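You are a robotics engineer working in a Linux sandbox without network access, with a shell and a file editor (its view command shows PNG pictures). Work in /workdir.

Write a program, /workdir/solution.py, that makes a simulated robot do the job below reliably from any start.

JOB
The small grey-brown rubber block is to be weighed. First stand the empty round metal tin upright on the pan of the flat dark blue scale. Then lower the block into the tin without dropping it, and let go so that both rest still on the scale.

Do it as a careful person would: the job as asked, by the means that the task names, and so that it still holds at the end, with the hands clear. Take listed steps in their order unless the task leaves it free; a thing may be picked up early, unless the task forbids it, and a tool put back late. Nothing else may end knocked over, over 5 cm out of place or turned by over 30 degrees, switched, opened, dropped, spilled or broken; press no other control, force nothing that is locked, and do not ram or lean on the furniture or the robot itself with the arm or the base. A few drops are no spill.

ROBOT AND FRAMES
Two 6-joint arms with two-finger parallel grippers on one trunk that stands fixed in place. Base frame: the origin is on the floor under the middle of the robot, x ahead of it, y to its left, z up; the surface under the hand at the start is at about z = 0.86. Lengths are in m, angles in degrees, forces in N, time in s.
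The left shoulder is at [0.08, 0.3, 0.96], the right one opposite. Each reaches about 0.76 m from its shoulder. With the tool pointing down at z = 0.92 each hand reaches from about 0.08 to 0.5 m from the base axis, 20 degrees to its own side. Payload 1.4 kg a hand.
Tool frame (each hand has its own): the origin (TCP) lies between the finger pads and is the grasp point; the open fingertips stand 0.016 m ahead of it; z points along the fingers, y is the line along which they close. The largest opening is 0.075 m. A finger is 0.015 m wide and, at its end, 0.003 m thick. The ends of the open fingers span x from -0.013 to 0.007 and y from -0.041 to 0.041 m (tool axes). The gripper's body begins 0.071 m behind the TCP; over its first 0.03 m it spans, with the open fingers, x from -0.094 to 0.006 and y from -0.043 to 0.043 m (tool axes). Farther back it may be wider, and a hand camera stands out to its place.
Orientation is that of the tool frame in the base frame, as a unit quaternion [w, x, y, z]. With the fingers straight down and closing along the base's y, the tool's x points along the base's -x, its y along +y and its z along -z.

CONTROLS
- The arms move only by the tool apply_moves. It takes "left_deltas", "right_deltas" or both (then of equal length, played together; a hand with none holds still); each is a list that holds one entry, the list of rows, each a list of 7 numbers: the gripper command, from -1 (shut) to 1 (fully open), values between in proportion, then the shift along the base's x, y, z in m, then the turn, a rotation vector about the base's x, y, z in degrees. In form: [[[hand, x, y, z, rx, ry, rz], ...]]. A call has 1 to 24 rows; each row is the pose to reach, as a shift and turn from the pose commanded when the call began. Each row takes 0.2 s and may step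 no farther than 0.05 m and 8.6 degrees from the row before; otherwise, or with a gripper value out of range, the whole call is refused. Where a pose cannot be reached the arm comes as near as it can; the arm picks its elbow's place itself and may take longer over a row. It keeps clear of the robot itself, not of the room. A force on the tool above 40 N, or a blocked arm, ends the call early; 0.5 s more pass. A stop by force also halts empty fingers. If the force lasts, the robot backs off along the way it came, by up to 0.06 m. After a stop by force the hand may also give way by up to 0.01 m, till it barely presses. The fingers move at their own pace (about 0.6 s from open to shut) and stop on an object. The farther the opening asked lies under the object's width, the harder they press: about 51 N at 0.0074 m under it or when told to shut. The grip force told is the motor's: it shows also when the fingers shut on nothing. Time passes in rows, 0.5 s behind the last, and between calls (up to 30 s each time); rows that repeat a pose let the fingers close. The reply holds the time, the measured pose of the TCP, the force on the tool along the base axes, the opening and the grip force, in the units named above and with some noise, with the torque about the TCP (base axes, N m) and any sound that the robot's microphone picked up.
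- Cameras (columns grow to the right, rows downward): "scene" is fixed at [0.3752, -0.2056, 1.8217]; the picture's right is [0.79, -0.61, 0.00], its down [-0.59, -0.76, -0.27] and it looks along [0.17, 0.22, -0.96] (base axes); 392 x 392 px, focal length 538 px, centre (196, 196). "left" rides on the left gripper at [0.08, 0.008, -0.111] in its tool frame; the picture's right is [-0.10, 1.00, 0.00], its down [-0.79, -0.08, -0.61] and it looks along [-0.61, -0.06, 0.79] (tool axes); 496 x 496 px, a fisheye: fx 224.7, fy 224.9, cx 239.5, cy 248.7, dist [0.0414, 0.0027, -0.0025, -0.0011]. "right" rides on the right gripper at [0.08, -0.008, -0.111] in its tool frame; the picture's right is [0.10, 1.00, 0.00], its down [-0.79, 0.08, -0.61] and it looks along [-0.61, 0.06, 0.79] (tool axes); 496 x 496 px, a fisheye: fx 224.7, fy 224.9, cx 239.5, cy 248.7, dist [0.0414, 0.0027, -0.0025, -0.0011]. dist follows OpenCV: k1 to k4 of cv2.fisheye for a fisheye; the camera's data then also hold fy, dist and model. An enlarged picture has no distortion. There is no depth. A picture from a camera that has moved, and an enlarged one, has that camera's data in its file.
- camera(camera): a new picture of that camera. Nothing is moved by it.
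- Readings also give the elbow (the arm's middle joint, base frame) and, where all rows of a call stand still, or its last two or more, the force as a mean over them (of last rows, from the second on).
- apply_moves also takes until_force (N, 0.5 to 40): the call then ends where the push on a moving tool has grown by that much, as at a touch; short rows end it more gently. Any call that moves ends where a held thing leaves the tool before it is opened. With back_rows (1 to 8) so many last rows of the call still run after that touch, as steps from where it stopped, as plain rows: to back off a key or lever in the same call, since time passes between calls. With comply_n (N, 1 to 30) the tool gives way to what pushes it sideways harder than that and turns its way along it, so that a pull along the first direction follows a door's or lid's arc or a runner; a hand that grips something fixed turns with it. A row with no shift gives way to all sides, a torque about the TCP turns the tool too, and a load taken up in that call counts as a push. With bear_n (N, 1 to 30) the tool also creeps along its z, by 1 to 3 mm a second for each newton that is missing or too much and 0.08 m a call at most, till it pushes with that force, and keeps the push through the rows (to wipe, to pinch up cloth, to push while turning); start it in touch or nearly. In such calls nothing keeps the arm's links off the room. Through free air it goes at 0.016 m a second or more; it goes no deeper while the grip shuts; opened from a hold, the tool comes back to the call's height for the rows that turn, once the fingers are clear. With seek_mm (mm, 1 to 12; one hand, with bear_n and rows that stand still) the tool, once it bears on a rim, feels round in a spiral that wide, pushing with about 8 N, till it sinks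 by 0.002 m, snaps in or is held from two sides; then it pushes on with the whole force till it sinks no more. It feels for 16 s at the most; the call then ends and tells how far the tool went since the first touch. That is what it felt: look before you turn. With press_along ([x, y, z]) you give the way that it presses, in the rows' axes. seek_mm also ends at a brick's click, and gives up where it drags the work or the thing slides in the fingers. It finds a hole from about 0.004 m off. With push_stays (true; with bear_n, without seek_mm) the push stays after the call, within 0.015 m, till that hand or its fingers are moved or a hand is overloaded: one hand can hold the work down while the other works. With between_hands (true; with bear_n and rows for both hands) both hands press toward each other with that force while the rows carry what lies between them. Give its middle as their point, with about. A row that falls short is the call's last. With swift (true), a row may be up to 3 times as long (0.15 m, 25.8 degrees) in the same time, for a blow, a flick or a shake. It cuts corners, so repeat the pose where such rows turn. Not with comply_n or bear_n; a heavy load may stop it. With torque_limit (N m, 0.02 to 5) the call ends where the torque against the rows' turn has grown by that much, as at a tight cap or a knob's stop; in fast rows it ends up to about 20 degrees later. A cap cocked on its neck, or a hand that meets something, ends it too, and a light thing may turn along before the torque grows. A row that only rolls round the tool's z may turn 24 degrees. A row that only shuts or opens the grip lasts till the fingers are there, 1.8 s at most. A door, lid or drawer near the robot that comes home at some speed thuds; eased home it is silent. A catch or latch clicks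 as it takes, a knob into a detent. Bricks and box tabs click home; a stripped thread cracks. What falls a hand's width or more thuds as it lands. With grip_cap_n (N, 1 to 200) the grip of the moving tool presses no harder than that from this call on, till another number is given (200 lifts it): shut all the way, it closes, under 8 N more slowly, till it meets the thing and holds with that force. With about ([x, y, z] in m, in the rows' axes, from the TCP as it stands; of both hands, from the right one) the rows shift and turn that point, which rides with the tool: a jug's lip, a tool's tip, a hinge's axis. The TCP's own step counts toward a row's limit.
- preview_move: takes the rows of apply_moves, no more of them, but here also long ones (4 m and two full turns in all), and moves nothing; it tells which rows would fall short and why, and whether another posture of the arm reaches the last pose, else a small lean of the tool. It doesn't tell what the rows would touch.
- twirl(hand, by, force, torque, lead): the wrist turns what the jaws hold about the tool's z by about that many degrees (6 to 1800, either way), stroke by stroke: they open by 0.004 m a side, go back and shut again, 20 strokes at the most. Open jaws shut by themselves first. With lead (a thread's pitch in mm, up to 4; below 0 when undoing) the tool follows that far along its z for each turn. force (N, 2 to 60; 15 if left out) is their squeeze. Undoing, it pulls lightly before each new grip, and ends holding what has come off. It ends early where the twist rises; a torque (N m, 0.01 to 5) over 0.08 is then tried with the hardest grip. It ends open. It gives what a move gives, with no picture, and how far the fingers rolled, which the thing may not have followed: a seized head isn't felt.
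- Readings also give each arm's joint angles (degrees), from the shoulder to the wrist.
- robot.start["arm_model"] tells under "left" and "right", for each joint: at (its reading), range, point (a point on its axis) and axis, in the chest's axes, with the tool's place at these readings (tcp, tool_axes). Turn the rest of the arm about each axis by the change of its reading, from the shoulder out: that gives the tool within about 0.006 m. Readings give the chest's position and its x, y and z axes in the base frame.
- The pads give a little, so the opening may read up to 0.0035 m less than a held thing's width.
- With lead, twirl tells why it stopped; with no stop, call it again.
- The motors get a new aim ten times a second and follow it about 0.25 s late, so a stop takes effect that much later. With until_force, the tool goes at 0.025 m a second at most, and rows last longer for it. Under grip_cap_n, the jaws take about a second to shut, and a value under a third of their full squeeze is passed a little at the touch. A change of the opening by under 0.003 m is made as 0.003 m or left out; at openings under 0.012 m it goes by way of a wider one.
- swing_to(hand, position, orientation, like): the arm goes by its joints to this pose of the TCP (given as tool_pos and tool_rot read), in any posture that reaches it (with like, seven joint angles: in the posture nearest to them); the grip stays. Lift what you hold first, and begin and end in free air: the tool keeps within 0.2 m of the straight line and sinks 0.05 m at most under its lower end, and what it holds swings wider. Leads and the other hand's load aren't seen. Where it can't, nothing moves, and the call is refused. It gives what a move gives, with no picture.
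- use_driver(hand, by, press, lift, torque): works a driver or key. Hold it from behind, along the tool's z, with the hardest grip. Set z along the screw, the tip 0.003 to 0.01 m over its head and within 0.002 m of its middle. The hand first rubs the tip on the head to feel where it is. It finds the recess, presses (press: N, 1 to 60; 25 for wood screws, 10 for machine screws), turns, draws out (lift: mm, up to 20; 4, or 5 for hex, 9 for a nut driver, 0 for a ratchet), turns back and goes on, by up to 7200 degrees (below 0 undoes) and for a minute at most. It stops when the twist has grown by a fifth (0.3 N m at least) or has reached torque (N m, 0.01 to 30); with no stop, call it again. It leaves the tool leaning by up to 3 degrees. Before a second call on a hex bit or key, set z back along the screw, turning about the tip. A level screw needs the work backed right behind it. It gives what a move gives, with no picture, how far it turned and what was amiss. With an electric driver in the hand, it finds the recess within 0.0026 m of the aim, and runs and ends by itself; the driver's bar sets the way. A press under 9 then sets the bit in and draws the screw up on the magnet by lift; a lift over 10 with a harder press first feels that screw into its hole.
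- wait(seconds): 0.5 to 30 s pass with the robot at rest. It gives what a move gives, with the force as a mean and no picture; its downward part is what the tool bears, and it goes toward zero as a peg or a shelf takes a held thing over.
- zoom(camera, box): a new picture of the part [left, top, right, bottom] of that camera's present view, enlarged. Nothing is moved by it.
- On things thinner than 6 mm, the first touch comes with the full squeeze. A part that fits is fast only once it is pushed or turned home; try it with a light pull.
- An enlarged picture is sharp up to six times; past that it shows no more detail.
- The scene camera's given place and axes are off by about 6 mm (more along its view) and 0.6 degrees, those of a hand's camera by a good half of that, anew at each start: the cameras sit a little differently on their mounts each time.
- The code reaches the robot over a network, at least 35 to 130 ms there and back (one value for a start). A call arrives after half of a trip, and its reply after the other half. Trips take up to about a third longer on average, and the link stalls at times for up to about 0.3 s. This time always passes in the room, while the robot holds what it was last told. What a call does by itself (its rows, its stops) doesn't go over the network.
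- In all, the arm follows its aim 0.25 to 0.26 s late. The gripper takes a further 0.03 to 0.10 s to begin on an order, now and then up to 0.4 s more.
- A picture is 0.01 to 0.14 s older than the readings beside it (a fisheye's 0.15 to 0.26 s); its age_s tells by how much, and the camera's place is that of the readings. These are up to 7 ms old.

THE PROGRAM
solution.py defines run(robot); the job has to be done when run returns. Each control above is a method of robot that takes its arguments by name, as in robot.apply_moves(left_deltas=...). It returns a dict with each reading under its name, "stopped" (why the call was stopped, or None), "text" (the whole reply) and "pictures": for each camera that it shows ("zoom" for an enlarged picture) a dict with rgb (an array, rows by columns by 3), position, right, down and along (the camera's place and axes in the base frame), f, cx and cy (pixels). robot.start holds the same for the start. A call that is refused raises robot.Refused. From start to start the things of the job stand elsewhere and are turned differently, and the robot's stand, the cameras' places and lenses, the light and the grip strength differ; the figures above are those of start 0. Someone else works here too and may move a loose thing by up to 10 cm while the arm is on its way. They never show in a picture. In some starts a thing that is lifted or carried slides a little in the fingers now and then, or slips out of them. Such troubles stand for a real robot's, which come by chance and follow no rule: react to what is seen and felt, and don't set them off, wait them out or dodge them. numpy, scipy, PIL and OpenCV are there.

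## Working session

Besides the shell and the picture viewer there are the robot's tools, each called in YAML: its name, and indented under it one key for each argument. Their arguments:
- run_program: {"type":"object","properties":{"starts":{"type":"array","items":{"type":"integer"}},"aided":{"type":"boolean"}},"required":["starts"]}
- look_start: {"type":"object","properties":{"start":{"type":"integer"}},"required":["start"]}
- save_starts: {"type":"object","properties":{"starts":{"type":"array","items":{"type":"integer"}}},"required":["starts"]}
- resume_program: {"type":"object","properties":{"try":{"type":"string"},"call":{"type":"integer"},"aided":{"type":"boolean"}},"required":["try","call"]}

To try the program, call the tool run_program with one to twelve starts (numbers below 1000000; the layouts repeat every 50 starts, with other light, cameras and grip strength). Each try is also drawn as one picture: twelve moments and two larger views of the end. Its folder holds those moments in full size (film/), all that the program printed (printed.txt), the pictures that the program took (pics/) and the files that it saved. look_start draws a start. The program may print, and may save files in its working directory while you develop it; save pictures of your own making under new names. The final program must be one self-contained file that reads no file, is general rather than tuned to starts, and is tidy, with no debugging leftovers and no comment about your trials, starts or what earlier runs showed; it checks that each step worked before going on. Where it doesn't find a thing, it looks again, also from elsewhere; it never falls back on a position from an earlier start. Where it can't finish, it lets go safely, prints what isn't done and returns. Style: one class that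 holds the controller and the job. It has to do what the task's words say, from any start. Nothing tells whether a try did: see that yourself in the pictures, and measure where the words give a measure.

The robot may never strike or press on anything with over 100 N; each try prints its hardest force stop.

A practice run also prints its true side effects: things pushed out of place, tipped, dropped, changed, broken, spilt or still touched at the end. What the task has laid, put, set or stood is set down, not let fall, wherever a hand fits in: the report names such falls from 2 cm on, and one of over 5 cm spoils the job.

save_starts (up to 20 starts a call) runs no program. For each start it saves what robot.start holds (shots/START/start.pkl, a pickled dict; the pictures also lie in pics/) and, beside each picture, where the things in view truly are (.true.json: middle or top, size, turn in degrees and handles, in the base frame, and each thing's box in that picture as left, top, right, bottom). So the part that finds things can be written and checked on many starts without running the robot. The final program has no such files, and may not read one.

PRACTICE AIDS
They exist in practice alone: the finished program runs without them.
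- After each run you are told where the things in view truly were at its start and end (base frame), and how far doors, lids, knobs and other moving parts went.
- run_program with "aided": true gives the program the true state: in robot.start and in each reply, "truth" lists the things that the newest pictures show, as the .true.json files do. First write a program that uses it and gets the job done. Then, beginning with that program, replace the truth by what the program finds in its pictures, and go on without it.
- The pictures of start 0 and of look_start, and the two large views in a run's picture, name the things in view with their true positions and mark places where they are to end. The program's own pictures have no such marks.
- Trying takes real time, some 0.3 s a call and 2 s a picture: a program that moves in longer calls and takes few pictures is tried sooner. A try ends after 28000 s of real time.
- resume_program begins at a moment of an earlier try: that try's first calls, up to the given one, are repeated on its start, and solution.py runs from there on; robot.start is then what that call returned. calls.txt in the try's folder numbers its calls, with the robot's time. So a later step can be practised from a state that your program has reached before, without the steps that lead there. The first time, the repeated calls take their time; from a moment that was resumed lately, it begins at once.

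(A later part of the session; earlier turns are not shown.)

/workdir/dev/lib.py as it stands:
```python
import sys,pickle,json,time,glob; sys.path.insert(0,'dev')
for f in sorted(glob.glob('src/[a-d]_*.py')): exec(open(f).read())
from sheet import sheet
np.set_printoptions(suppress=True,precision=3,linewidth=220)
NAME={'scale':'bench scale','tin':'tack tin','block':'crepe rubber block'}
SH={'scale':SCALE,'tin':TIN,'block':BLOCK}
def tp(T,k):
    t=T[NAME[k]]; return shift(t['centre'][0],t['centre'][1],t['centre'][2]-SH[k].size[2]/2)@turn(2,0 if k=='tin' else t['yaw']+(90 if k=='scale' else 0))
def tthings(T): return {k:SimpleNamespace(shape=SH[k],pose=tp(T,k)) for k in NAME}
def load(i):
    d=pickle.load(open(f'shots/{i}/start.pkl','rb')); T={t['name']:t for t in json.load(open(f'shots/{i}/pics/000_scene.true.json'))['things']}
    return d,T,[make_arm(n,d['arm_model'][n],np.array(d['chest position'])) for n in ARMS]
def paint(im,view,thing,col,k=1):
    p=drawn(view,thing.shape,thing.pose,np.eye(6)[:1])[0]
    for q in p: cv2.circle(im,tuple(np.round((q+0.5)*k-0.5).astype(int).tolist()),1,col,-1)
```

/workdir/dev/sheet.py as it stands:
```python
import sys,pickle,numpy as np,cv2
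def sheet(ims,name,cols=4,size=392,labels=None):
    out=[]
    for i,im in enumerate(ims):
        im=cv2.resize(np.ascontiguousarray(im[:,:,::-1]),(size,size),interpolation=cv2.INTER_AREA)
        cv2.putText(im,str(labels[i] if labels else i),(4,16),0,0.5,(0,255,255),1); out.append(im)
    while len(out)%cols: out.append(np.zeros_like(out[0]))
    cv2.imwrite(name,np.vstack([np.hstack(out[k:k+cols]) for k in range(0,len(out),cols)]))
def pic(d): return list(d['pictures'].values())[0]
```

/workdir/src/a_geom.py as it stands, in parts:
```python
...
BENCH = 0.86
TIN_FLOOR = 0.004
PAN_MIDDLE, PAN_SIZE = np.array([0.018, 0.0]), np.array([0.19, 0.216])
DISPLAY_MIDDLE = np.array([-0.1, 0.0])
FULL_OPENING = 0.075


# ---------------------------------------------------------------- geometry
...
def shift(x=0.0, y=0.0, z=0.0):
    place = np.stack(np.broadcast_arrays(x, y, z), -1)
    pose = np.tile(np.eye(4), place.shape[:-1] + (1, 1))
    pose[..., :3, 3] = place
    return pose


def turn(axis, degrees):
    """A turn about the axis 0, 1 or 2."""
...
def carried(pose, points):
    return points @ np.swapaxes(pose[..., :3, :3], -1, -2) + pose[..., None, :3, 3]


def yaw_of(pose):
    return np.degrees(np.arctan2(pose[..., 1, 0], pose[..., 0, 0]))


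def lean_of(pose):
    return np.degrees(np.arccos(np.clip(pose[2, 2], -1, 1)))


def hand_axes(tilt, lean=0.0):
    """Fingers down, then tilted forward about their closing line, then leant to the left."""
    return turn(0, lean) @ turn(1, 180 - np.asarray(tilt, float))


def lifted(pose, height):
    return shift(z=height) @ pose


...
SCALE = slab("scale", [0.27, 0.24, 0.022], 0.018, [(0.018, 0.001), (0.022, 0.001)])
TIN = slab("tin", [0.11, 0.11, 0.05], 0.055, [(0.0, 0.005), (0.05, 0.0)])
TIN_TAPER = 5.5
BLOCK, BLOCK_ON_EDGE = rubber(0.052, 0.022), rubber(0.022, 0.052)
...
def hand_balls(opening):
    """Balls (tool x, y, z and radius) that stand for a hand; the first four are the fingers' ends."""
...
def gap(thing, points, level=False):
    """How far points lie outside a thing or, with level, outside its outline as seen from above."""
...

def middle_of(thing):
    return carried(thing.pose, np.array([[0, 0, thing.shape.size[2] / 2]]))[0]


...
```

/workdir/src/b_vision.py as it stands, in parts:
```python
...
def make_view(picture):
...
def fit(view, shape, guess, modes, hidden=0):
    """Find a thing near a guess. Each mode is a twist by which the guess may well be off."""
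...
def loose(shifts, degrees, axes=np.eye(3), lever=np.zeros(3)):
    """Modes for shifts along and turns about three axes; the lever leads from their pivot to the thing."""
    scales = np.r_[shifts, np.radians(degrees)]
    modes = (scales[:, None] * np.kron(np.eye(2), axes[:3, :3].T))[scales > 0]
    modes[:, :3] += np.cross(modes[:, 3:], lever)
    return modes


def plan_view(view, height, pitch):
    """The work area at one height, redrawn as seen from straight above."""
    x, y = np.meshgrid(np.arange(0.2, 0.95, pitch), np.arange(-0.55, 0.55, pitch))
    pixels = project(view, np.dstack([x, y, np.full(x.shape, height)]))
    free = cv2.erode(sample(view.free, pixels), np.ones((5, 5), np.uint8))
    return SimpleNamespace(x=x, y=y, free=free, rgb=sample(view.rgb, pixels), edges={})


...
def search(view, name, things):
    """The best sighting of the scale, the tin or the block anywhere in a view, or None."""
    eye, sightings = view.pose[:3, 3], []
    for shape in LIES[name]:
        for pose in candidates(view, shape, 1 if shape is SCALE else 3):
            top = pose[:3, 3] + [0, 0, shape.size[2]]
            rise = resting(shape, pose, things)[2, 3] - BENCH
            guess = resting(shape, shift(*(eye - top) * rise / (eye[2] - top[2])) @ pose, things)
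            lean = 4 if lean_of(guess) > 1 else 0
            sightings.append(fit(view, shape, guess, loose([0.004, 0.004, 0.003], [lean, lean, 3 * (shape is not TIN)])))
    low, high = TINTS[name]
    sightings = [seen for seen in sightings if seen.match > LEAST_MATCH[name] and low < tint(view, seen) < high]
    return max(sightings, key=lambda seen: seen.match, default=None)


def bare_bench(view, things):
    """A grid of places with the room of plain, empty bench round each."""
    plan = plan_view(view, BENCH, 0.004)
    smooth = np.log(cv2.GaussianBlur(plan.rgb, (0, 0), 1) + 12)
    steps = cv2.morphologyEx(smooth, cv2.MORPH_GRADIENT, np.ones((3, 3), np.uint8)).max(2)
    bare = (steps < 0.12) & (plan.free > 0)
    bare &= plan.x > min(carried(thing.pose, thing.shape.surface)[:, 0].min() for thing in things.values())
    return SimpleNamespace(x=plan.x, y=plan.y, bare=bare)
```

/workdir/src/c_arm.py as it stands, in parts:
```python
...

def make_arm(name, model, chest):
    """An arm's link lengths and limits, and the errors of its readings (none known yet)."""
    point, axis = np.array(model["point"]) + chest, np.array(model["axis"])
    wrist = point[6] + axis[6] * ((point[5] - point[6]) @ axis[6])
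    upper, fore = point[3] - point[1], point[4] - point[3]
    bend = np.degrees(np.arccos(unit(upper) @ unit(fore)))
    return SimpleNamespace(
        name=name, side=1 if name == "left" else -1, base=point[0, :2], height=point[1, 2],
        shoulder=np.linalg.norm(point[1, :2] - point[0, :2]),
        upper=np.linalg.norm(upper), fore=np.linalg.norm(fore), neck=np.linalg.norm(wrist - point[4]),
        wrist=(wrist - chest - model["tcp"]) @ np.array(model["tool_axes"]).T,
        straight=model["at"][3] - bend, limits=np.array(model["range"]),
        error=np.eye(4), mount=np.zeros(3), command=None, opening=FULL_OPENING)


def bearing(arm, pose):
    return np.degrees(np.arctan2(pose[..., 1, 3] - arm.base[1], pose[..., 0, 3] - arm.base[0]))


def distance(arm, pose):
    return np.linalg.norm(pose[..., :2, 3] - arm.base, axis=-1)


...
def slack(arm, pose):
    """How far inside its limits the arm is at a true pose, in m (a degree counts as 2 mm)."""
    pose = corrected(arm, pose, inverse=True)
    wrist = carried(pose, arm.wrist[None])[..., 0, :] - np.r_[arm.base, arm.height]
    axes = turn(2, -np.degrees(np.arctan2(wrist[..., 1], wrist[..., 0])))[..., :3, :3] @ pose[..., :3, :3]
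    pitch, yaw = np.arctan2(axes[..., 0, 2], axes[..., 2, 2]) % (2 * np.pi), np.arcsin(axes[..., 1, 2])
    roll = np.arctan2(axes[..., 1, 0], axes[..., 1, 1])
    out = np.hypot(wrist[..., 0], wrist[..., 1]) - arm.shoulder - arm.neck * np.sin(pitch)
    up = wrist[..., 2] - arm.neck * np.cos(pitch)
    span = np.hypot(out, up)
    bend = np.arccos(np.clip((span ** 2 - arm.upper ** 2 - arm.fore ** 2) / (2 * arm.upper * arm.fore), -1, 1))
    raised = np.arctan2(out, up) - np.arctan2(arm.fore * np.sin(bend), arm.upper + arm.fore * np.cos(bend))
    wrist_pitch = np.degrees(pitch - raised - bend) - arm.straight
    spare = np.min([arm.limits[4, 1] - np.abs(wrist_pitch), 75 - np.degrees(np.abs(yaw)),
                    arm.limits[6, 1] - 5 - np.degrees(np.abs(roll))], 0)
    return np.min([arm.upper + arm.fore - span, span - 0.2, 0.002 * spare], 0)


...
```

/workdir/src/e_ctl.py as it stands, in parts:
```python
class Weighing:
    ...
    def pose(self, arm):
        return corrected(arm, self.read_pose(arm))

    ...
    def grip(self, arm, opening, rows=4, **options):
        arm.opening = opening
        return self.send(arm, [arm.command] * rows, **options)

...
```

View /workdir/v.png

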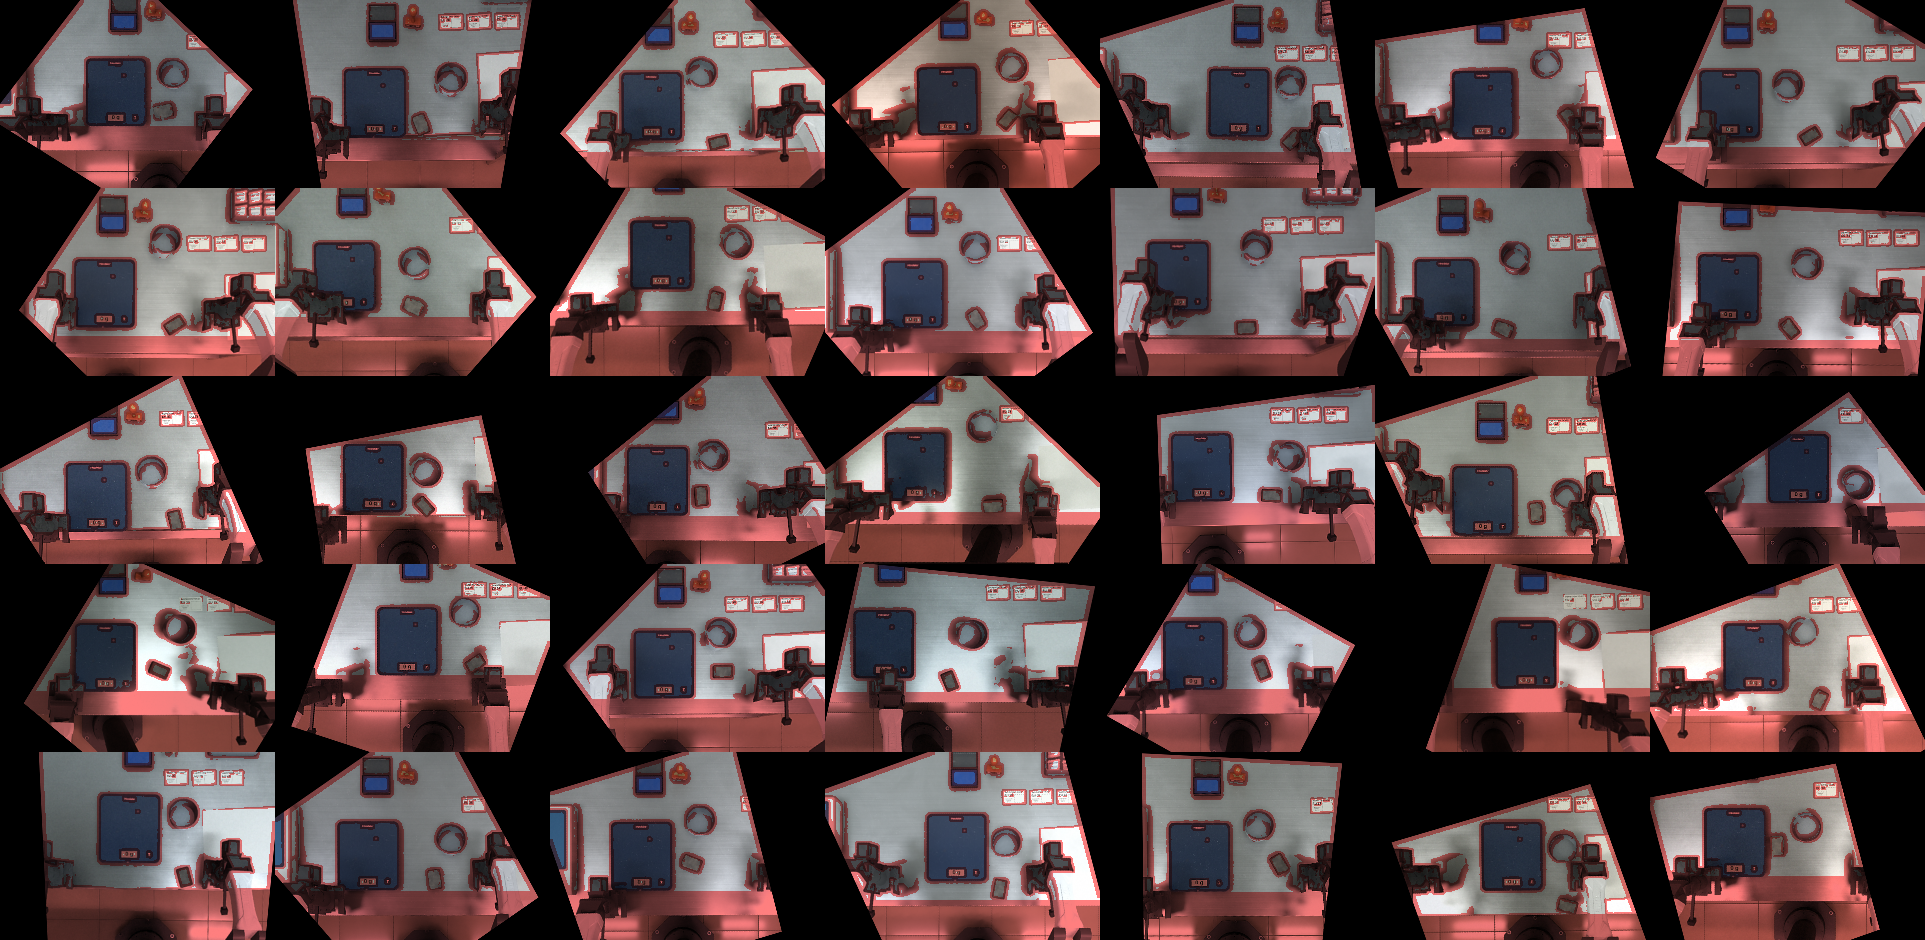

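```bash
cd /workdir && python - <<'EOF'
b=open('src/b_vision.py').read()
b=b.replace('''            sightings.append(fit(view, shape, guess, loose([0.004, 0.004, 0.003], [lean, lean, 3 * (shape is not TIN)])))
''','''            seen = fit(view, shape, guess, loose([0.004, 0.004, 0.003], [lean, lean, 3 * (shape is not TIN)]))
            seen.pose[2, 3] = guess[2, 3]
            sightings.append(seen)
''')
i=b.index('def bare_bench')
b=b[:i]+'''def empty_places(view, name, things):
    """Poses on the bare bench with room for this thing."""
    pitch = 0.004
    plan = plan_view(view, BENCH, pitch)
    ground = np.dstack([plan.x, plan.y, np.full(plan.x.shape, BENCH)])
    smooth = np.log(cv2.GaussianBlur(plan.rgb, (0, 0), 1) + 12)
    steps = cv2.morphologyEx(smooth, cv2.MORPH_GRADIENT, np.ones((3, 3), np.uint8)).max(2)
    front = min(carried(thing.pose, thing.shape.surface)[:, 0].min() for thing in things.values())
    bare = ((steps < 0.12) & (plan.free > 0) | (gap(things[name], ground, level=True) < 0.025)) & (plan.x > front)
    for other in others(things, name):
        bare &= gap(other, ground, level=True) > 0.008
    labels = cv2.connectedComponents(bare.astype(np.uint8), connectivity=4)[1]
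    bench = labels == np.bincount(labels[bare], minlength=1).argmax()
    room = cv2.distanceTransform((bench & bare).astype(np.uint8), cv2.DIST_L2, 5) * pitch
    places = ground[::5, ::5][room[::5, ::5] > (0.062 if name == "tin" else 0.048)]
    return shift(*places[(places[:, 0] < 0.66) & (np.abs(places[:, 1]) < 0.22)].T)
'''
open('src/b_vision.py','w').write(b)
a=open('src/a_geom.py').read()
a=a.replace('def middle_of(thing):','''def others(things, *names):
    return [thing for name, thing in things.items() if name not in names]


def middle_of(thing):''')
a=a.replace('FULL_OPENING = 0.075\n','FULL_OPENING = 0.075\nFINGER_TIP = 0.016\n')
open('src/a_geom.py','w').write(a)
c=open('src/c_arm.py').read()
c=c.replace('''def make_arm(''','''SAG = np.array([-0.006, 0.0, -0.013])  # where the soft joints leave the tool, from the aim of the motors


def make_arm(''')
c=c.replace('''    axes = turn(2, -np.degrees(np.arctan2(wrist[..., 1], wrist[..., 0])))[..., :3, :3] @ pose[..., :3, :3]
''','''    axes = turn(2, -np.degrees(np.arctan2(wrist[..., 1], wrist[..., 0])))[..., :3, :3] @ pose[..., :3, :3]
''')
c=c.replace('- arm.shoulder - arm.neck * np.sin(pitch)','- SAG[0] - arm.shoulder - arm.neck * np.sin(pitch)').replace('up = wrist[..., 2] - arm.neck','up = wrist[..., 2] - SAG[2] - arm.neck')
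c=c.replace('error=np.eye(4), mount=np.zeros(3), command=None, opening=FULL_OPENING)','error=np.eye(4), mount=np.zeros(3), command=None, opening=FULL_OPENING, load=None, parked=False)')
open('src/c_arm.py','w').write(c)
EOF
cat > src/d_plan.py <<'EOF'
# ---------------------------------------------------------------- planning

RELAY_COST = 2.0


def grips(shape):
    """Ways to hold a shape. Each has the tool's pose while holding, and ways to close in on it."""
    ways = []
    if shape is TIN:
        for side in (1, -1):
            for tilt in (20, 30, 38, 45, 50):
                wall = shift(0, -0.0535 * side, 0.041)
                picks = [(wall @ hand_axes(tilt, lean * side), ((lean - TIN_TAPER) / 16) ** 2)
                         for lean in (TIN_TAPER, 14, 22, 30, 38)]
                ways.append(SimpleNamespace(hold=picks[0][0], picks=picks, tilt=tilt, cost=((tilt - 30) / 28) ** 2,
                                            opening=0.044, width=0.004, spins=np.arange(0, 360, 10)))
    else:
        for tilt in (0, 10, 20, 25, 30, 34, 38, 42):
            tips = shift(np.interp(tilt, [0, 20, 30, 42], [-0.01, 0.002, 0.008, 0.018]), 0,
                         max(0.007, shape.size[2] - 0.025))
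            hold = tips @ hand_axes(tilt) @ shift(z=-FINGER_TIP)
            picks = [(shift(y=aside) @ hold, (aside / 0.005) ** 2) for aside in (0, 0.004, -0.004, 0.008, -0.008)]
            ways.append(SimpleNamespace(hold=hold, picks=picks, tilt=tilt, cost=((tilt - 22) / 40) ** 2,
                                        opening=min(FULL_OPENING, shape.size[1] + 0.03), width=shape.size[1],
                                        spins=np.array([0, 180])))
    return ways


def tightness(tilt):
    """The cost of going into the tin with the fingers tilted so."""
    return np.interp(tilt, [-10, 0, 10, 20, 25, 30, 34, 38, 42, 50], [4, 1, 0.3, 0, 0.2, 0.8, 1.8, 3.5, 6, 15])


def clearance(tools, balls, obstacles):
    """The least gap between a hand at these poses and the bench or the obstacles."""
    centres = carried(tools, balls[:, :3])
    gaps = [(centres[..., 4:, 2] - BENCH - balls[4:, 3]).min(-1)]
    return np.min(gaps + [(gap(thing, centres) - balls[:, 3]).min(-1) for thing in obstacles], 0)


def strain(arm, tools, opening, obstacles, rise=0.0):
    """The cost of tool poses that must also be reached so much higher: infinite where they can't be taken."""
    cost = np.full(tools.shape[:-2], np.inf)
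    askew = (yaw_of(tools @ hand_axes(0) @ turn(2, 90)) - 90 - bearing(arm, tools) + 180) % 360 - 180
    likely = (np.abs(askew) < 115) & (distance(arm, tools) < 0.72)
    tools = tools[likely]
    spare = np.minimum(slack(arm, tools), slack(arm, lifted(tools, rise))) if rise else slack(arm, tools)
    room = clearance(tools, hand_balls(opening), obstacles)
    soft = (askew[likely] / 80) ** 2 + 2.5 * np.maximum(1 - spare / 0.03, 0) ** 2 + 2 * np.maximum(1 - room / 0.018, 0) ** 2
    cost[likely] = np.where((spare > 0.002) & (room > 0), soft, np.inf)
    return cost


def best_pick(arm, way, thing, obstacles):
    """The cost and the tool's pose, in the thing's frame, of the best way to close in with this grip."""
    grasps = turn(2, way.spins)[:, None] @ np.array([pose for pose, _ in way.picks])
    cost = strain(arm, thing.pose @ grasps, way.opening, obstacles) + [extra for _, extra in way.picks]
    spin, pick = np.unravel_index(cost.argmin(), cost.shape)
    return cost[spin, pick] + way.cost, way.spins[spin], grasps[spin, pick]


def best_spins(arm, way, places, spins, obstacles, rise=0.0):
    """For each place, the cost and the turn with which a thing held so is best set down there."""
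    cost = strain(arm, places[:, None] @ turn(2, spins) @ way.hold, way.opening, obstacles, rise)
    return cost.min(1), spins[cost.argmin(1)]


def into_tin(arm, way, tins, obstacles):
    cost, spins = best_spins(arm, way, lifted(tins, TIN_FLOOR), np.arange(0, 360, 5), obstacles, TIN.size[2] + 0.004)
    return cost + tightness(way.tilt), spins


def pan_places(arms, things):
    """Places for the tin, wholly on the pan, and their cost: near its middle, and in reach with the block."""
    x, y = (axis.ravel() for axis in np.meshgrid(*(np.linspace(-h, h, 9) for h in PAN_SIZE / 2 - TIN.corner - 0.005)))
    places = shift(*carried(things["scale"].pose, np.c_[PAN_MIDDLE + np.c_[x, y], np.full(len(x), SCALE.size[2])]).T)
    later = np.min([into_tin(arm, way, places, [things["scale"]])[0] for arm in arms for way in grips(BLOCK)], 0)
    cost = np.minimum(later, 20) + (x ** 2 + y ** 2) / 0.035 ** 2
    block = things["block"]
    if not is_in_tin(things) and block.pose[2, 3] > BENCH + 0.005:
        cost[gap(block, places[:, :3, 3], level=True) < TIN.corner + 0.005] = np.inf
    return places, cost


def plan_step(name, arms, things, bare):
    """The next pick and placement: to the goal or, where that is too hard at once, to a bare place on the way."""
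    thing, obstacles = things[name], others(things, name)
    pairs = [(arm, way) for arm in arms for way in grips(thing.shape)]
    picks = [best_pick(arm, way, thing, obstacles) for arm, way in pairs]
    pick_cost = np.array([cost for cost, _, _ in picks])[:, None]
    if name == "tin":
        places, place_cost = pan_places(arms, things)
        ends = [best_spins(arm, way, places, way.spins, obstacles) for arm, way in pairs]
    else:
        tin = shift(*things["tin"].pose[:3, 3])[None]
        places, place_cost = lifted(tin, TIN_FLOOR), 0
        ends = [into_tin(arm, way, tin, [things["scale"]]) for arm, way in pairs]
    end_cost = np.array([cost for cost, _ in ends]) + place_cost
    total, final = pick_cost + end_cost, True
    if total.min() > RELAY_COST + end_cost.min() + 0.5 and len(bare):
        if name == "block":
            bare = (bare[:, None] @ turn(2, np.arange(0, 180, 15))).reshape(-1, 4, 4)
        stops = [best_spins(arm, way, bare, way.spins, obstacles) for arm, way in pairs]
        stop_cost = np.array([cost for cost, _ in stops])
        onward = (stop_cost + [[way.cost] for _, way in pairs] + end_cost.min(1, keepdims=True)).min(0)
        trip = np.linalg.norm(bare[:, :2, 3] - thing.pose[:2, 3], axis=1)
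        by_relay = pick_cost + stop_cost + onward + RELAY_COST + trip
        if by_relay.min() < total.min():
            total, places, ends, final = by_relay, bare, stops, False
    if not np.isfinite(total.min()):
        return None
    pair, place = np.unravel_index(total.argmin(), total.shape)
    (arm, way), (_, spin, grasp) = pairs[pair], picks[pair]
    return SimpleNamespace(name=name, arm=arm, way=way, spin=spin, grasp=grasp, final=final, cost=total.min(),
                           goal=places[place] @ turn(2, ends[pair][1][place]))


def is_on_pan(things):
    tin = things["tin"]
    offset = (np.linalg.inv(things["scale"].pose) @ tin.pose)[:2, 3] - PAN_MIDDLE
    return lean_of(tin.pose) < 6 and np.all(np.abs(offset) < PAN_SIZE / 2 - TIN.corner + 0.007)


def is_in_tin(things):
    return gap(things["tin"], middle_of(things["block"]), level=True) < -0.025
EOF
cat > dev/t_plan.py <<'EOF'
exec(open('dev/lib.py').read())
from multiprocessing import Pool
def one(i):
    d,T,arms=load(i); v=make_view(d['pictures']['scene']); things=tthings(T); s=f'{i:2d}'; t0=time.time()
    bare={k:empty_places(v,k,things) for k in('tin','block')}
    for n in range(5):
        k='tin' if not is_on_pan(things) else 'block' if not is_in_tin(things) else None
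        if k is None: break
        B=bare[k]
        B=B[gap(things['block' if k=='tin' else 'tin'],B[:,:3,3],True)>0.06]
        p=plan_step(k,arms,things,B)
        if p is None: s+=' NOPLAN'; break
        G=things[k].pose@p.grasp; P=p.goal@p.way.hold
        lean=np.degrees(np.arcsin(abs(G[2,1])))
        s+=f" | {k[0]}{p.arm.name[0].upper()} c{p.cost:.1f} t{p.way.tilt}"+(f" l{lean:.0f}" if lean>6 else '')+f" s{1000*slack(p.arm,G):.0f}/{1000*slack(p.arm,P):.0f}"
        if not p.final: s+=f" via{p.goal[:2,3].round(2)}"
        elif k=='tin': s+=f" off{(1000*(p.goal[:2,3]-things['scale'].pose[:2,3]-PAN_MIDDLE)).round()}"
        things[k]=SimpleNamespace(shape=things[k].shape,pose=p.goal)
    return s+' %.1fs'%(time.time()-t0)
for s in Pool(2).map(one,range(35)): print(s)
EOF
OMP_NUM_THREADS=1 python dev/t_plan.py
```

```text
 0 | tR c3.9 t50 s59/34 off[-35.  12.] | bR c8.4 t34 s28/73 via[ 0.5  -0.11] | bL c4.9 t38 s12/60 0.7s
 1 | tR c1.1 t50 s107/29 off[-9.  0.] | bL c1.2 t25 s26/62 0.7s
 2 | tR c1.2 t50 s31/25 off[-9.  0.] | bL c0.6 t25 s35/57 0.5s
 3 | tR c2.9 t45 s29/37 off[-35.  12.] | bR c7.9 t25 s72/54 via[ 0.48 -0.13] | bL c4.6 t38 s15/71 0.6s
 4 | tR c2.7 t30 s33/31 off[-35. -12.] | bR c2.2 t30 s92/40 0.5s
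 5 | tR c1.7 t50 s34/39 off[-9.  0.] | bR c4.1 t25 s100/66 via[ 0.46 -0.09] | bL c1.3 t30 s23/50 0.6s
 6 | tL c0.7 t38 s24/108 off[0. 0.] | bL c0.5 t25 s40/56 0.4s
 7 | tR c3.0 t50 l22 s17/32 off[-18.   0.] | bL c1.7 t30 s15/69 0.5s
 8 | tL c1.9 t50 s31/128 off[-18.   0.] | bL c3.3 t30 s9/50 0.3s
 9 NOPLAN 0.4s
10 | tR c3.5 t50 l22 s24/22 off[-35. -12.] | bR c2.8 t20 s87/52 via[ 0.44 -0.01] | bL c0.5 t20 s40/57 0.7s
11 | tR c4.5 t50 l14 s26/81 via[0.54 0.03] | tL c1.5 t30 s34/38 off[-18.   0.] | bL c1.5 t30 s89/47 0.8s
12 | tL c1.9 t50 l14 s16/139 off[0. 0.] | bL c1.3 t25 s57/59 0.4s
13 | tL c1.4 t50 l14 s25/143 off[0. 0.] | bL c1.5 t25 s38/57 0.4s
14 | tL c0.5 t45 s34/145 off[0. 0.] | bR c2.9 t20 s101/75 via[ 0.4  -0.07] | bL c0.4 t20 s32/69 0.6s
15 | tL c1.4 t45 s34/122 off[-18.  12.] | bR c3.2 t20 s84/74 via[ 0.44 -0.05] | bL c1.0 t25 s28/45 0.5s
16 | tR c1.3 t50 s58/31 off[-18.   0.] | bL c2.4 t30 s21/69 0.5s
17 | tR c7.2 t50 l22 s8/145 via[ 0.5  -0.03] | tL c1.8 t30 s30/39 off[-26.   0.] | bL c2.8 t34 s18/61 0.8s
18 | tR c3.7 t50 s105/21 off[-35. -12.] | bR c7.4 t42 s70/26 via[ 0.54 -0.05] | bL c3.7 t34 s6/53 0.6s
19 | tR c0.3 t30 s118/30 off[0. 0.] | bL c2.1 t30 s17/109 0.7s
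20 | tR c4.6 t30 s109/34 off[-35. -24.] | bR c3.2 t34 s84/34 0.5s
21 | tR c4.0 t50 s28/14 off[-35. -12.] | bR c5.1 t30 s39/44 via[ 0.5  -0.07] | bL c2.3 t34 s24/57 0.5s
22 | tR c22.2 t50 l22 s28/27 off[-18. -12.] NOPLAN 0.5s
23 | tR c1.8 t45 s32/26 off[-18.   0.] | bR c4.7 t25 s32/66 via[ 0.46 -0.09] | bL c1.4 t30 s23/49 0.5s
24 | tL c5.7 t50 l22 s26/96 off[-35.   0.] | bL c3.4 t34 s61/36 0.3s
25 | tL c4.4 t50 l22 s15/123 off[-26.  12.] | bR c3.9 t30 s77/39 via[ 0.5  -0.03] | bL c1.4 t30 s28/46 0.6s
26 | tR c4.3 t38 s29/51 off[-35. -24.] | bR c3.8 t34 s49/38 0.5s
27 | tR c3.6 t50 s28/21 off[-35.   0.] | bL c2.3 t34 s30/54 0.4s
28 | tR c12.1 t50 s39/11 off[-35.  36.] | bR c11.3 t20 s95/76 via[ 0.46 -0.13] | bL c9.0 t42 s24/23 0.5s
29 | tR c1.6 t50 s116/21 off[-18. -12.] | bR c3.0 t20 s85/49 via[ 0.46 -0.03] | bL c0.7 t25 s29/57 0.5s
30 | tR c2.5 t50 s24/19 off[-26. -24.] | bR c3.1 t30 s35/56 via[ 0.48 -0.01] | bL c0.7 t25 s27/68 0.5s
31 | tR c5.2 t45 s92/33 off[-35.  24.] | bL c4.6 t38 s21/46 0.6s
32 | tR c1.3 t50 s38/28 off[-18.   0.] | bR c3.2 t20 s75/53 via[ 0.46 -0.05] | bL c0.7 t25 s24/53 0.5s
33 | tR c2.6 t30 s76/32 off[-35. -12.] | bR c2.1 t30 s89/41 0.5s
34 | tL c3.5 t50 l22 s22/129 off[-18.   0.] | bL c5.2 t34 s16/58 0.6s
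```

```bash
cd /workdir && python - <<'EOF'
d=open('src/d_plan.py').read()
d=d.replace('''        for tilt in (0, 10, 20, 25, 30, 34, 38, 42):
            tips = shift(np.interp(tilt, [0, 20, 30, 42], [-0.01, 0.002, 0.008, 0.018]), 0,
                         max(0.007, shape.size[2] - 0.025))
''','''        for tilt in (0, 10, 20, 25, 30, 34, 38, 42, 46):
            tips = shift(np.interp(tilt, [0, 20, 30, 38, 46], [-0.01, 0.002, 0.007, 0.012, 0.015]), 0,
                         max(np.interp(tilt, [30, 46], [0.007, 0.009]), shape.size[2] - 0.025))
''')
d=d.replace('[-10, 0, 10, 20, 25, 30, 34, 38, 42, 50], [4, 1, 0.3, 0, 0.2, 0.8, 1.8, 3.5, 6, 15]','[-10, 0, 10, 20, 25, 30, 34, 38, 46, 55], [4, 1, 0.3, 0, 0.2, 0.7, 1.5, 2.8, 6, 16]')
d=d.replace('slack(arm, lifted(tools, rise)))','slack(arm, lifted(tools, rise)) + 0.005)')
d=d.replace('''np.linspace(-h, h, 9) for h in PAN_SIZE / 2 - TIN.corner - 0.005)))''','''np.linspace(-h, h, 11) for h in PAN_SIZE / 2 - TIN.corner + 0.003)))''')
d=d.replace('''    cost = np.minimum(later, 20) + (x ** 2 + y ** 2) / 0.035 ** 2
''','''    brink = (np.abs(np.c_[x, y]) > PAN_SIZE / 2 - TIN.corner - 0.004).sum(1)
    cost = np.minimum(later, 30) + (x ** 2 + y ** 2) / 0.035 ** 2 + 2 * brink
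''')
d=d.replace('TIN.corner + 0.007)\n\n\ndef is_in','TIN.corner + 0.01)\n\n\ndef is_in')
open('src/d_plan.py','w').write(d)
EOF
cat > dev/dbg.py <<'EOF'
exec(open('dev/lib.py').read())
d,T,arms=load(9); v=make_view(d['pictures']['scene']); things=tthings(T)
B=empty_places(v,'tin',things); print(B[:,:2,3].round(2).tolist())
pl,c=pan_places(arms,things); print(c.reshape(11,11).round(1))
EOF
python dev/dbg.py; OMP_NUM_THREADS=1 python dev/t_plan.py | egrep '^( 0| 3| 9|22|28|31|17|34)'
```

```text
[[0.62, -0.17], [0.64, -0.17], [0.62, -0.15], [0.64, -0.15], [0.62, -0.13], [0.64, -0.13], [0.62, -0.11], [0.64, -0.11]]
[[38.1 35.5 35.1 34.8 34.6 34.6 34.6 34.8 35.1 35.5 38.1]
 [35.1 32.6 32.2 31.9 31.7 31.6 31.7 31.9 32.2 32.6 35.1]
 [34.4 31.9 31.5 31.2 31.  30.9 31.  31.2 31.5 31.9 34.4]
 [33.9 31.4 31.  30.7 30.5 30.4 30.5 30.7 31.  31.4 33.9]
 [33.6 31.1 30.6 30.3 30.2 30.1 30.2 30.3 30.6 31.1 33.6]
 [11.5 31.  30.5 30.2 30.1 30.  30.1 30.2 30.5 31.  33.5]
 [11.2 31.1 30.6 30.3 30.2 30.1 30.2 30.3 30.6 31.1 33.6]
 [11.1  9.5 31.  30.7 30.5 30.4 30.5 30.7 31.  31.4 33.9]
 [11.3  9.6 31.5 31.2 31.  30.9 31.  31.2 31.5 31.9 34.4]
 [11.8 10.  32.2 31.9 31.7 31.6 31.7 31.9 32.2 32.6 35.1]
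 [14.6 12.7 13.2 34.8 34.6 34.6 34.6 34.8 35.1 35.5 38.1]]
 0 | tR c3.2 t50 s59/27 off[-26.  11.] | bR c7.4 t30 s25/65 via[ 0.5  -0.11] | bL c3.9 t38 s14/54 1.0s
 3 | tR c2.5 t45 s29/36 off[-17.  11.] | bR c6.9 t25 s72/54 via[ 0.48 -0.13] | bL c3.6 t38 s17/58 1.0s
 9 NOPLAN 0.4s
17 | tR c6.9 t50 l22 s8/145 via[ 0.5  -0.03] | tL c1.5 t30 s30/31 off[-17.  11.] | bL c2.4 t34 s19/57 1.1s
22 | tR c10.1 t50 l22 s28/26 off[-34.  22.] NOPLAN 0.7s
28 | tR c8.4 t50 s39/22 off[-34.  11.] | bR c9.4 t20 s95/76 via[ 0.46 -0.13] | bL c7.2 t46 s40/33 0.8s
31 | tR c4.2 t45 s92/33 off[-34.  22.] | bL c3.6 t38 s22/47 0.8s
34 | tL c3.2 t50 l22 s22/128 off[-17.   0.] | bL c4.7 t34 s17/60 0.6s
```

```bash
cd /workdir && cat > dev/dbg.py <<'EOF'
exec(open('dev/lib.py').read())
R=[]
for i in range(35):
    d,T,arms=load(i); v=make_view(d['pictures']['scene']); things=tthings(T)
    plan=plan_view(v,BENCH,0.004)
    smooth = np.log(cv2.GaussianBlur(plan.rgb, (0, 0), 1) + 12)
    steps = cv2.morphologyEx(smooth, cv2.MORPH_GRADIENT, np.ones((3, 3), np.uint8)).max(2)
    front = min(carried(t.pose, t.shape.surface)[:, 0].min() for t in things.values())
    mid=np.abs(plan.y[:,0])<0.25
    row=np.median(np.where(plan.free>0,steps,1)[mid],0)
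    x=plan.x[0]; e=x[(row>0.08)&(x<front-0.01)].max(initial=0.2)
    print(i,round(front,3),round(e,3),row[(x>e-0.02)&(x<e+0.03)].round(2))
    im=plan.rgb.copy(); im[::3,np.argmin(abs(x-e))]=[255,0,0]; im[::3,np.argmin(abs(x-front))]=[0,255,0]
    R.append(np.ascontiguousarray(im.transpose(1,0,2)[::-1,::-1]).astype(np.uint8))
cv2.imwrite('v.png',np.vstack([np.hstack([r[:,:,::-1] for r in R[k:k+7]]) for k in range(0,35,7)]))
EOF
python dev/dbg.py | head -40
```

```text
0 0.446 0.352 [0.09 0.11 0.15 0.16 0.13 0.07 0.03 0.03 0.03 0.03 0.03 0.04]
1 0.38 0.312 [0.02 0.05 0.11 0.21 0.13 0.07 0.04 0.04 0.04 0.04 0.03 0.03]
2 0.343 0.332 [0.03 0.13 0.26 0.24 0.1  0.07 0.13 0.14 0.12 0.14 0.09 0.06]
3 0.418 0.404 [0.22 0.23 0.18 0.15 0.21 0.38 0.46 0.31 0.1  0.08 0.1  0.14]
4 0.345 0.3 [0.09 0.17 0.28 0.26 0.15 0.07 0.06 0.03 0.02 0.03 0.02 0.02]
5 0.399 0.388 [0.04 0.04 0.05 0.09 0.14 0.29 0.35 0.33 0.1  0.04 0.05 0.06]
6 0.364 0.3 [0.06 0.15 0.2  0.11 0.13 0.08 0.04 0.04 0.04 0.04 0.03 0.03]
7 0.369 0.292 [0.11 0.09 0.15 0.09 0.12 0.06 0.03 0.03 0.03 0.04 0.03 0.03]
8 0.427 0.36 [0.17 0.12 0.26 0.18 0.12 0.05 0.03 0.02 0.02 0.02 0.03 0.03]
9 0.452 0.408 [0.2  0.24 0.4  0.36 0.17 0.07 0.05 0.05 0.05 0.06 0.06 0.05]
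10 0.387 0.296 [0.07 0.13 0.27 0.23 0.1  0.04 0.03 0.04 0.04 0.04 0.04 0.04]
11 0.355 0.344 [0.04 0.04 0.08 0.19 0.25 0.15 0.21 0.16 0.06 0.03 0.03 0.03]
12 0.35 0.3 [0.07 0.11 0.15 0.13 0.11 0.07 0.06 0.02 0.02 0.02 0.02 0.02]
13 0.332 0.316 [0.14 0.21 0.35 0.3  0.13 0.05 0.03 0.04 0.03 0.03 0.04 0.04]
14 0.339 0.328 [0.04 0.05 0.08 0.18 0.44 0.56 0.28 0.15 0.12 0.06 0.05 0.04]
15 0.391 0.38 [0.19 0.18 0.15 0.13 0.11 0.1  0.13 0.24 0.26 0.33 0.34 0.26]
16 0.396 0.384 [0.06 0.06 0.06 0.07 0.14 0.21 0.31 0.27 0.14 0.05 0.05 0.05]
17 0.397 0.364 [0.13 0.34 0.56 0.47 0.19 0.06 0.04 0.04 0.04 0.04 0.05 0.05]
18 0.436 0.36 [0.09 0.14 0.24 0.29 0.14 0.05 0.03 0.03 0.03 0.02 0.02 0.02]
19 0.3 0.244 [0.04 0.17 0.39 0.36 0.14 0.04 0.04 0.05 0.04 0.04 0.04 0.04]
20 0.352 0.34 [0.15 0.11 0.1  0.16 0.35 0.55 0.42 0.18 0.07 0.05 0.05 0.05]
21 0.446 0.432 [0.01 0.01 0.02 0.04 0.11 0.11 0.14 0.15 0.13 0.06 0.08 0.09]
22 0.496 0.412 [0.14 0.17 0.19 0.21 0.13 0.06 0.04 0.04 0.04 0.03 0.04 0.04]
23 0.408 0.356 [0.13 0.09 0.09 0.1  0.11 0.06 0.03 0.04 0.03 0.03 0.03 0.03]
24 0.44 0.404 [0.11 0.27 0.42 0.35 0.14 0.03 0.02 0.02 0.03 0.03 0.03 0.04]
25 0.446 0.36 [0.25 0.4  0.4  0.22 0.09 0.04 0.04 0.04 0.04 0.05 0.04 0.04]
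26 0.347 0.336 [0.1  0.11 0.11 0.1  0.1  0.1  0.14 0.27 0.47 0.53 0.27 0.1 ]
27 0.364 0.352 [0.12 0.16 0.28 0.29 0.15 0.06 0.03 0.04 0.03 0.04 0.03 0.04]
28 0.4 0.328 [0.11 0.11 0.14 0.13 0.1  0.07 0.05 0.04 0.03 0.02 0.02 0.02]
29 0.396 0.3 [0.04 0.07 0.16 0.23 0.17 0.08 0.04 0.03 0.03 0.03 0.03 0.03]
30 0.396 0.304 [0.15 0.26 0.35 0.27 0.13 0.05 0.04 0.04 0.03 0.03 0.03 0.04]
31 0.373 0.336 [0.01 0.03 0.08 0.14 0.13 0.07 0.04 0.03 0.04 0.04 0.04 0.03]
32 0.396 0.3 [0.09 0.18 0.28 0.26 0.13 0.05 0.03 0.03 0.03 0.03 0.03 0.03]
33 0.298 0.284 [0.1  0.12 0.13 0.12 0.11 0.13 0.23 0.3  0.24 0.14 0.06 0.04]
34 0.446 0.36 [0.17 0.32 0.44 0.37 0.19 0.06 0.04 0.04 0.04 0.04 0.04 0.04]
```

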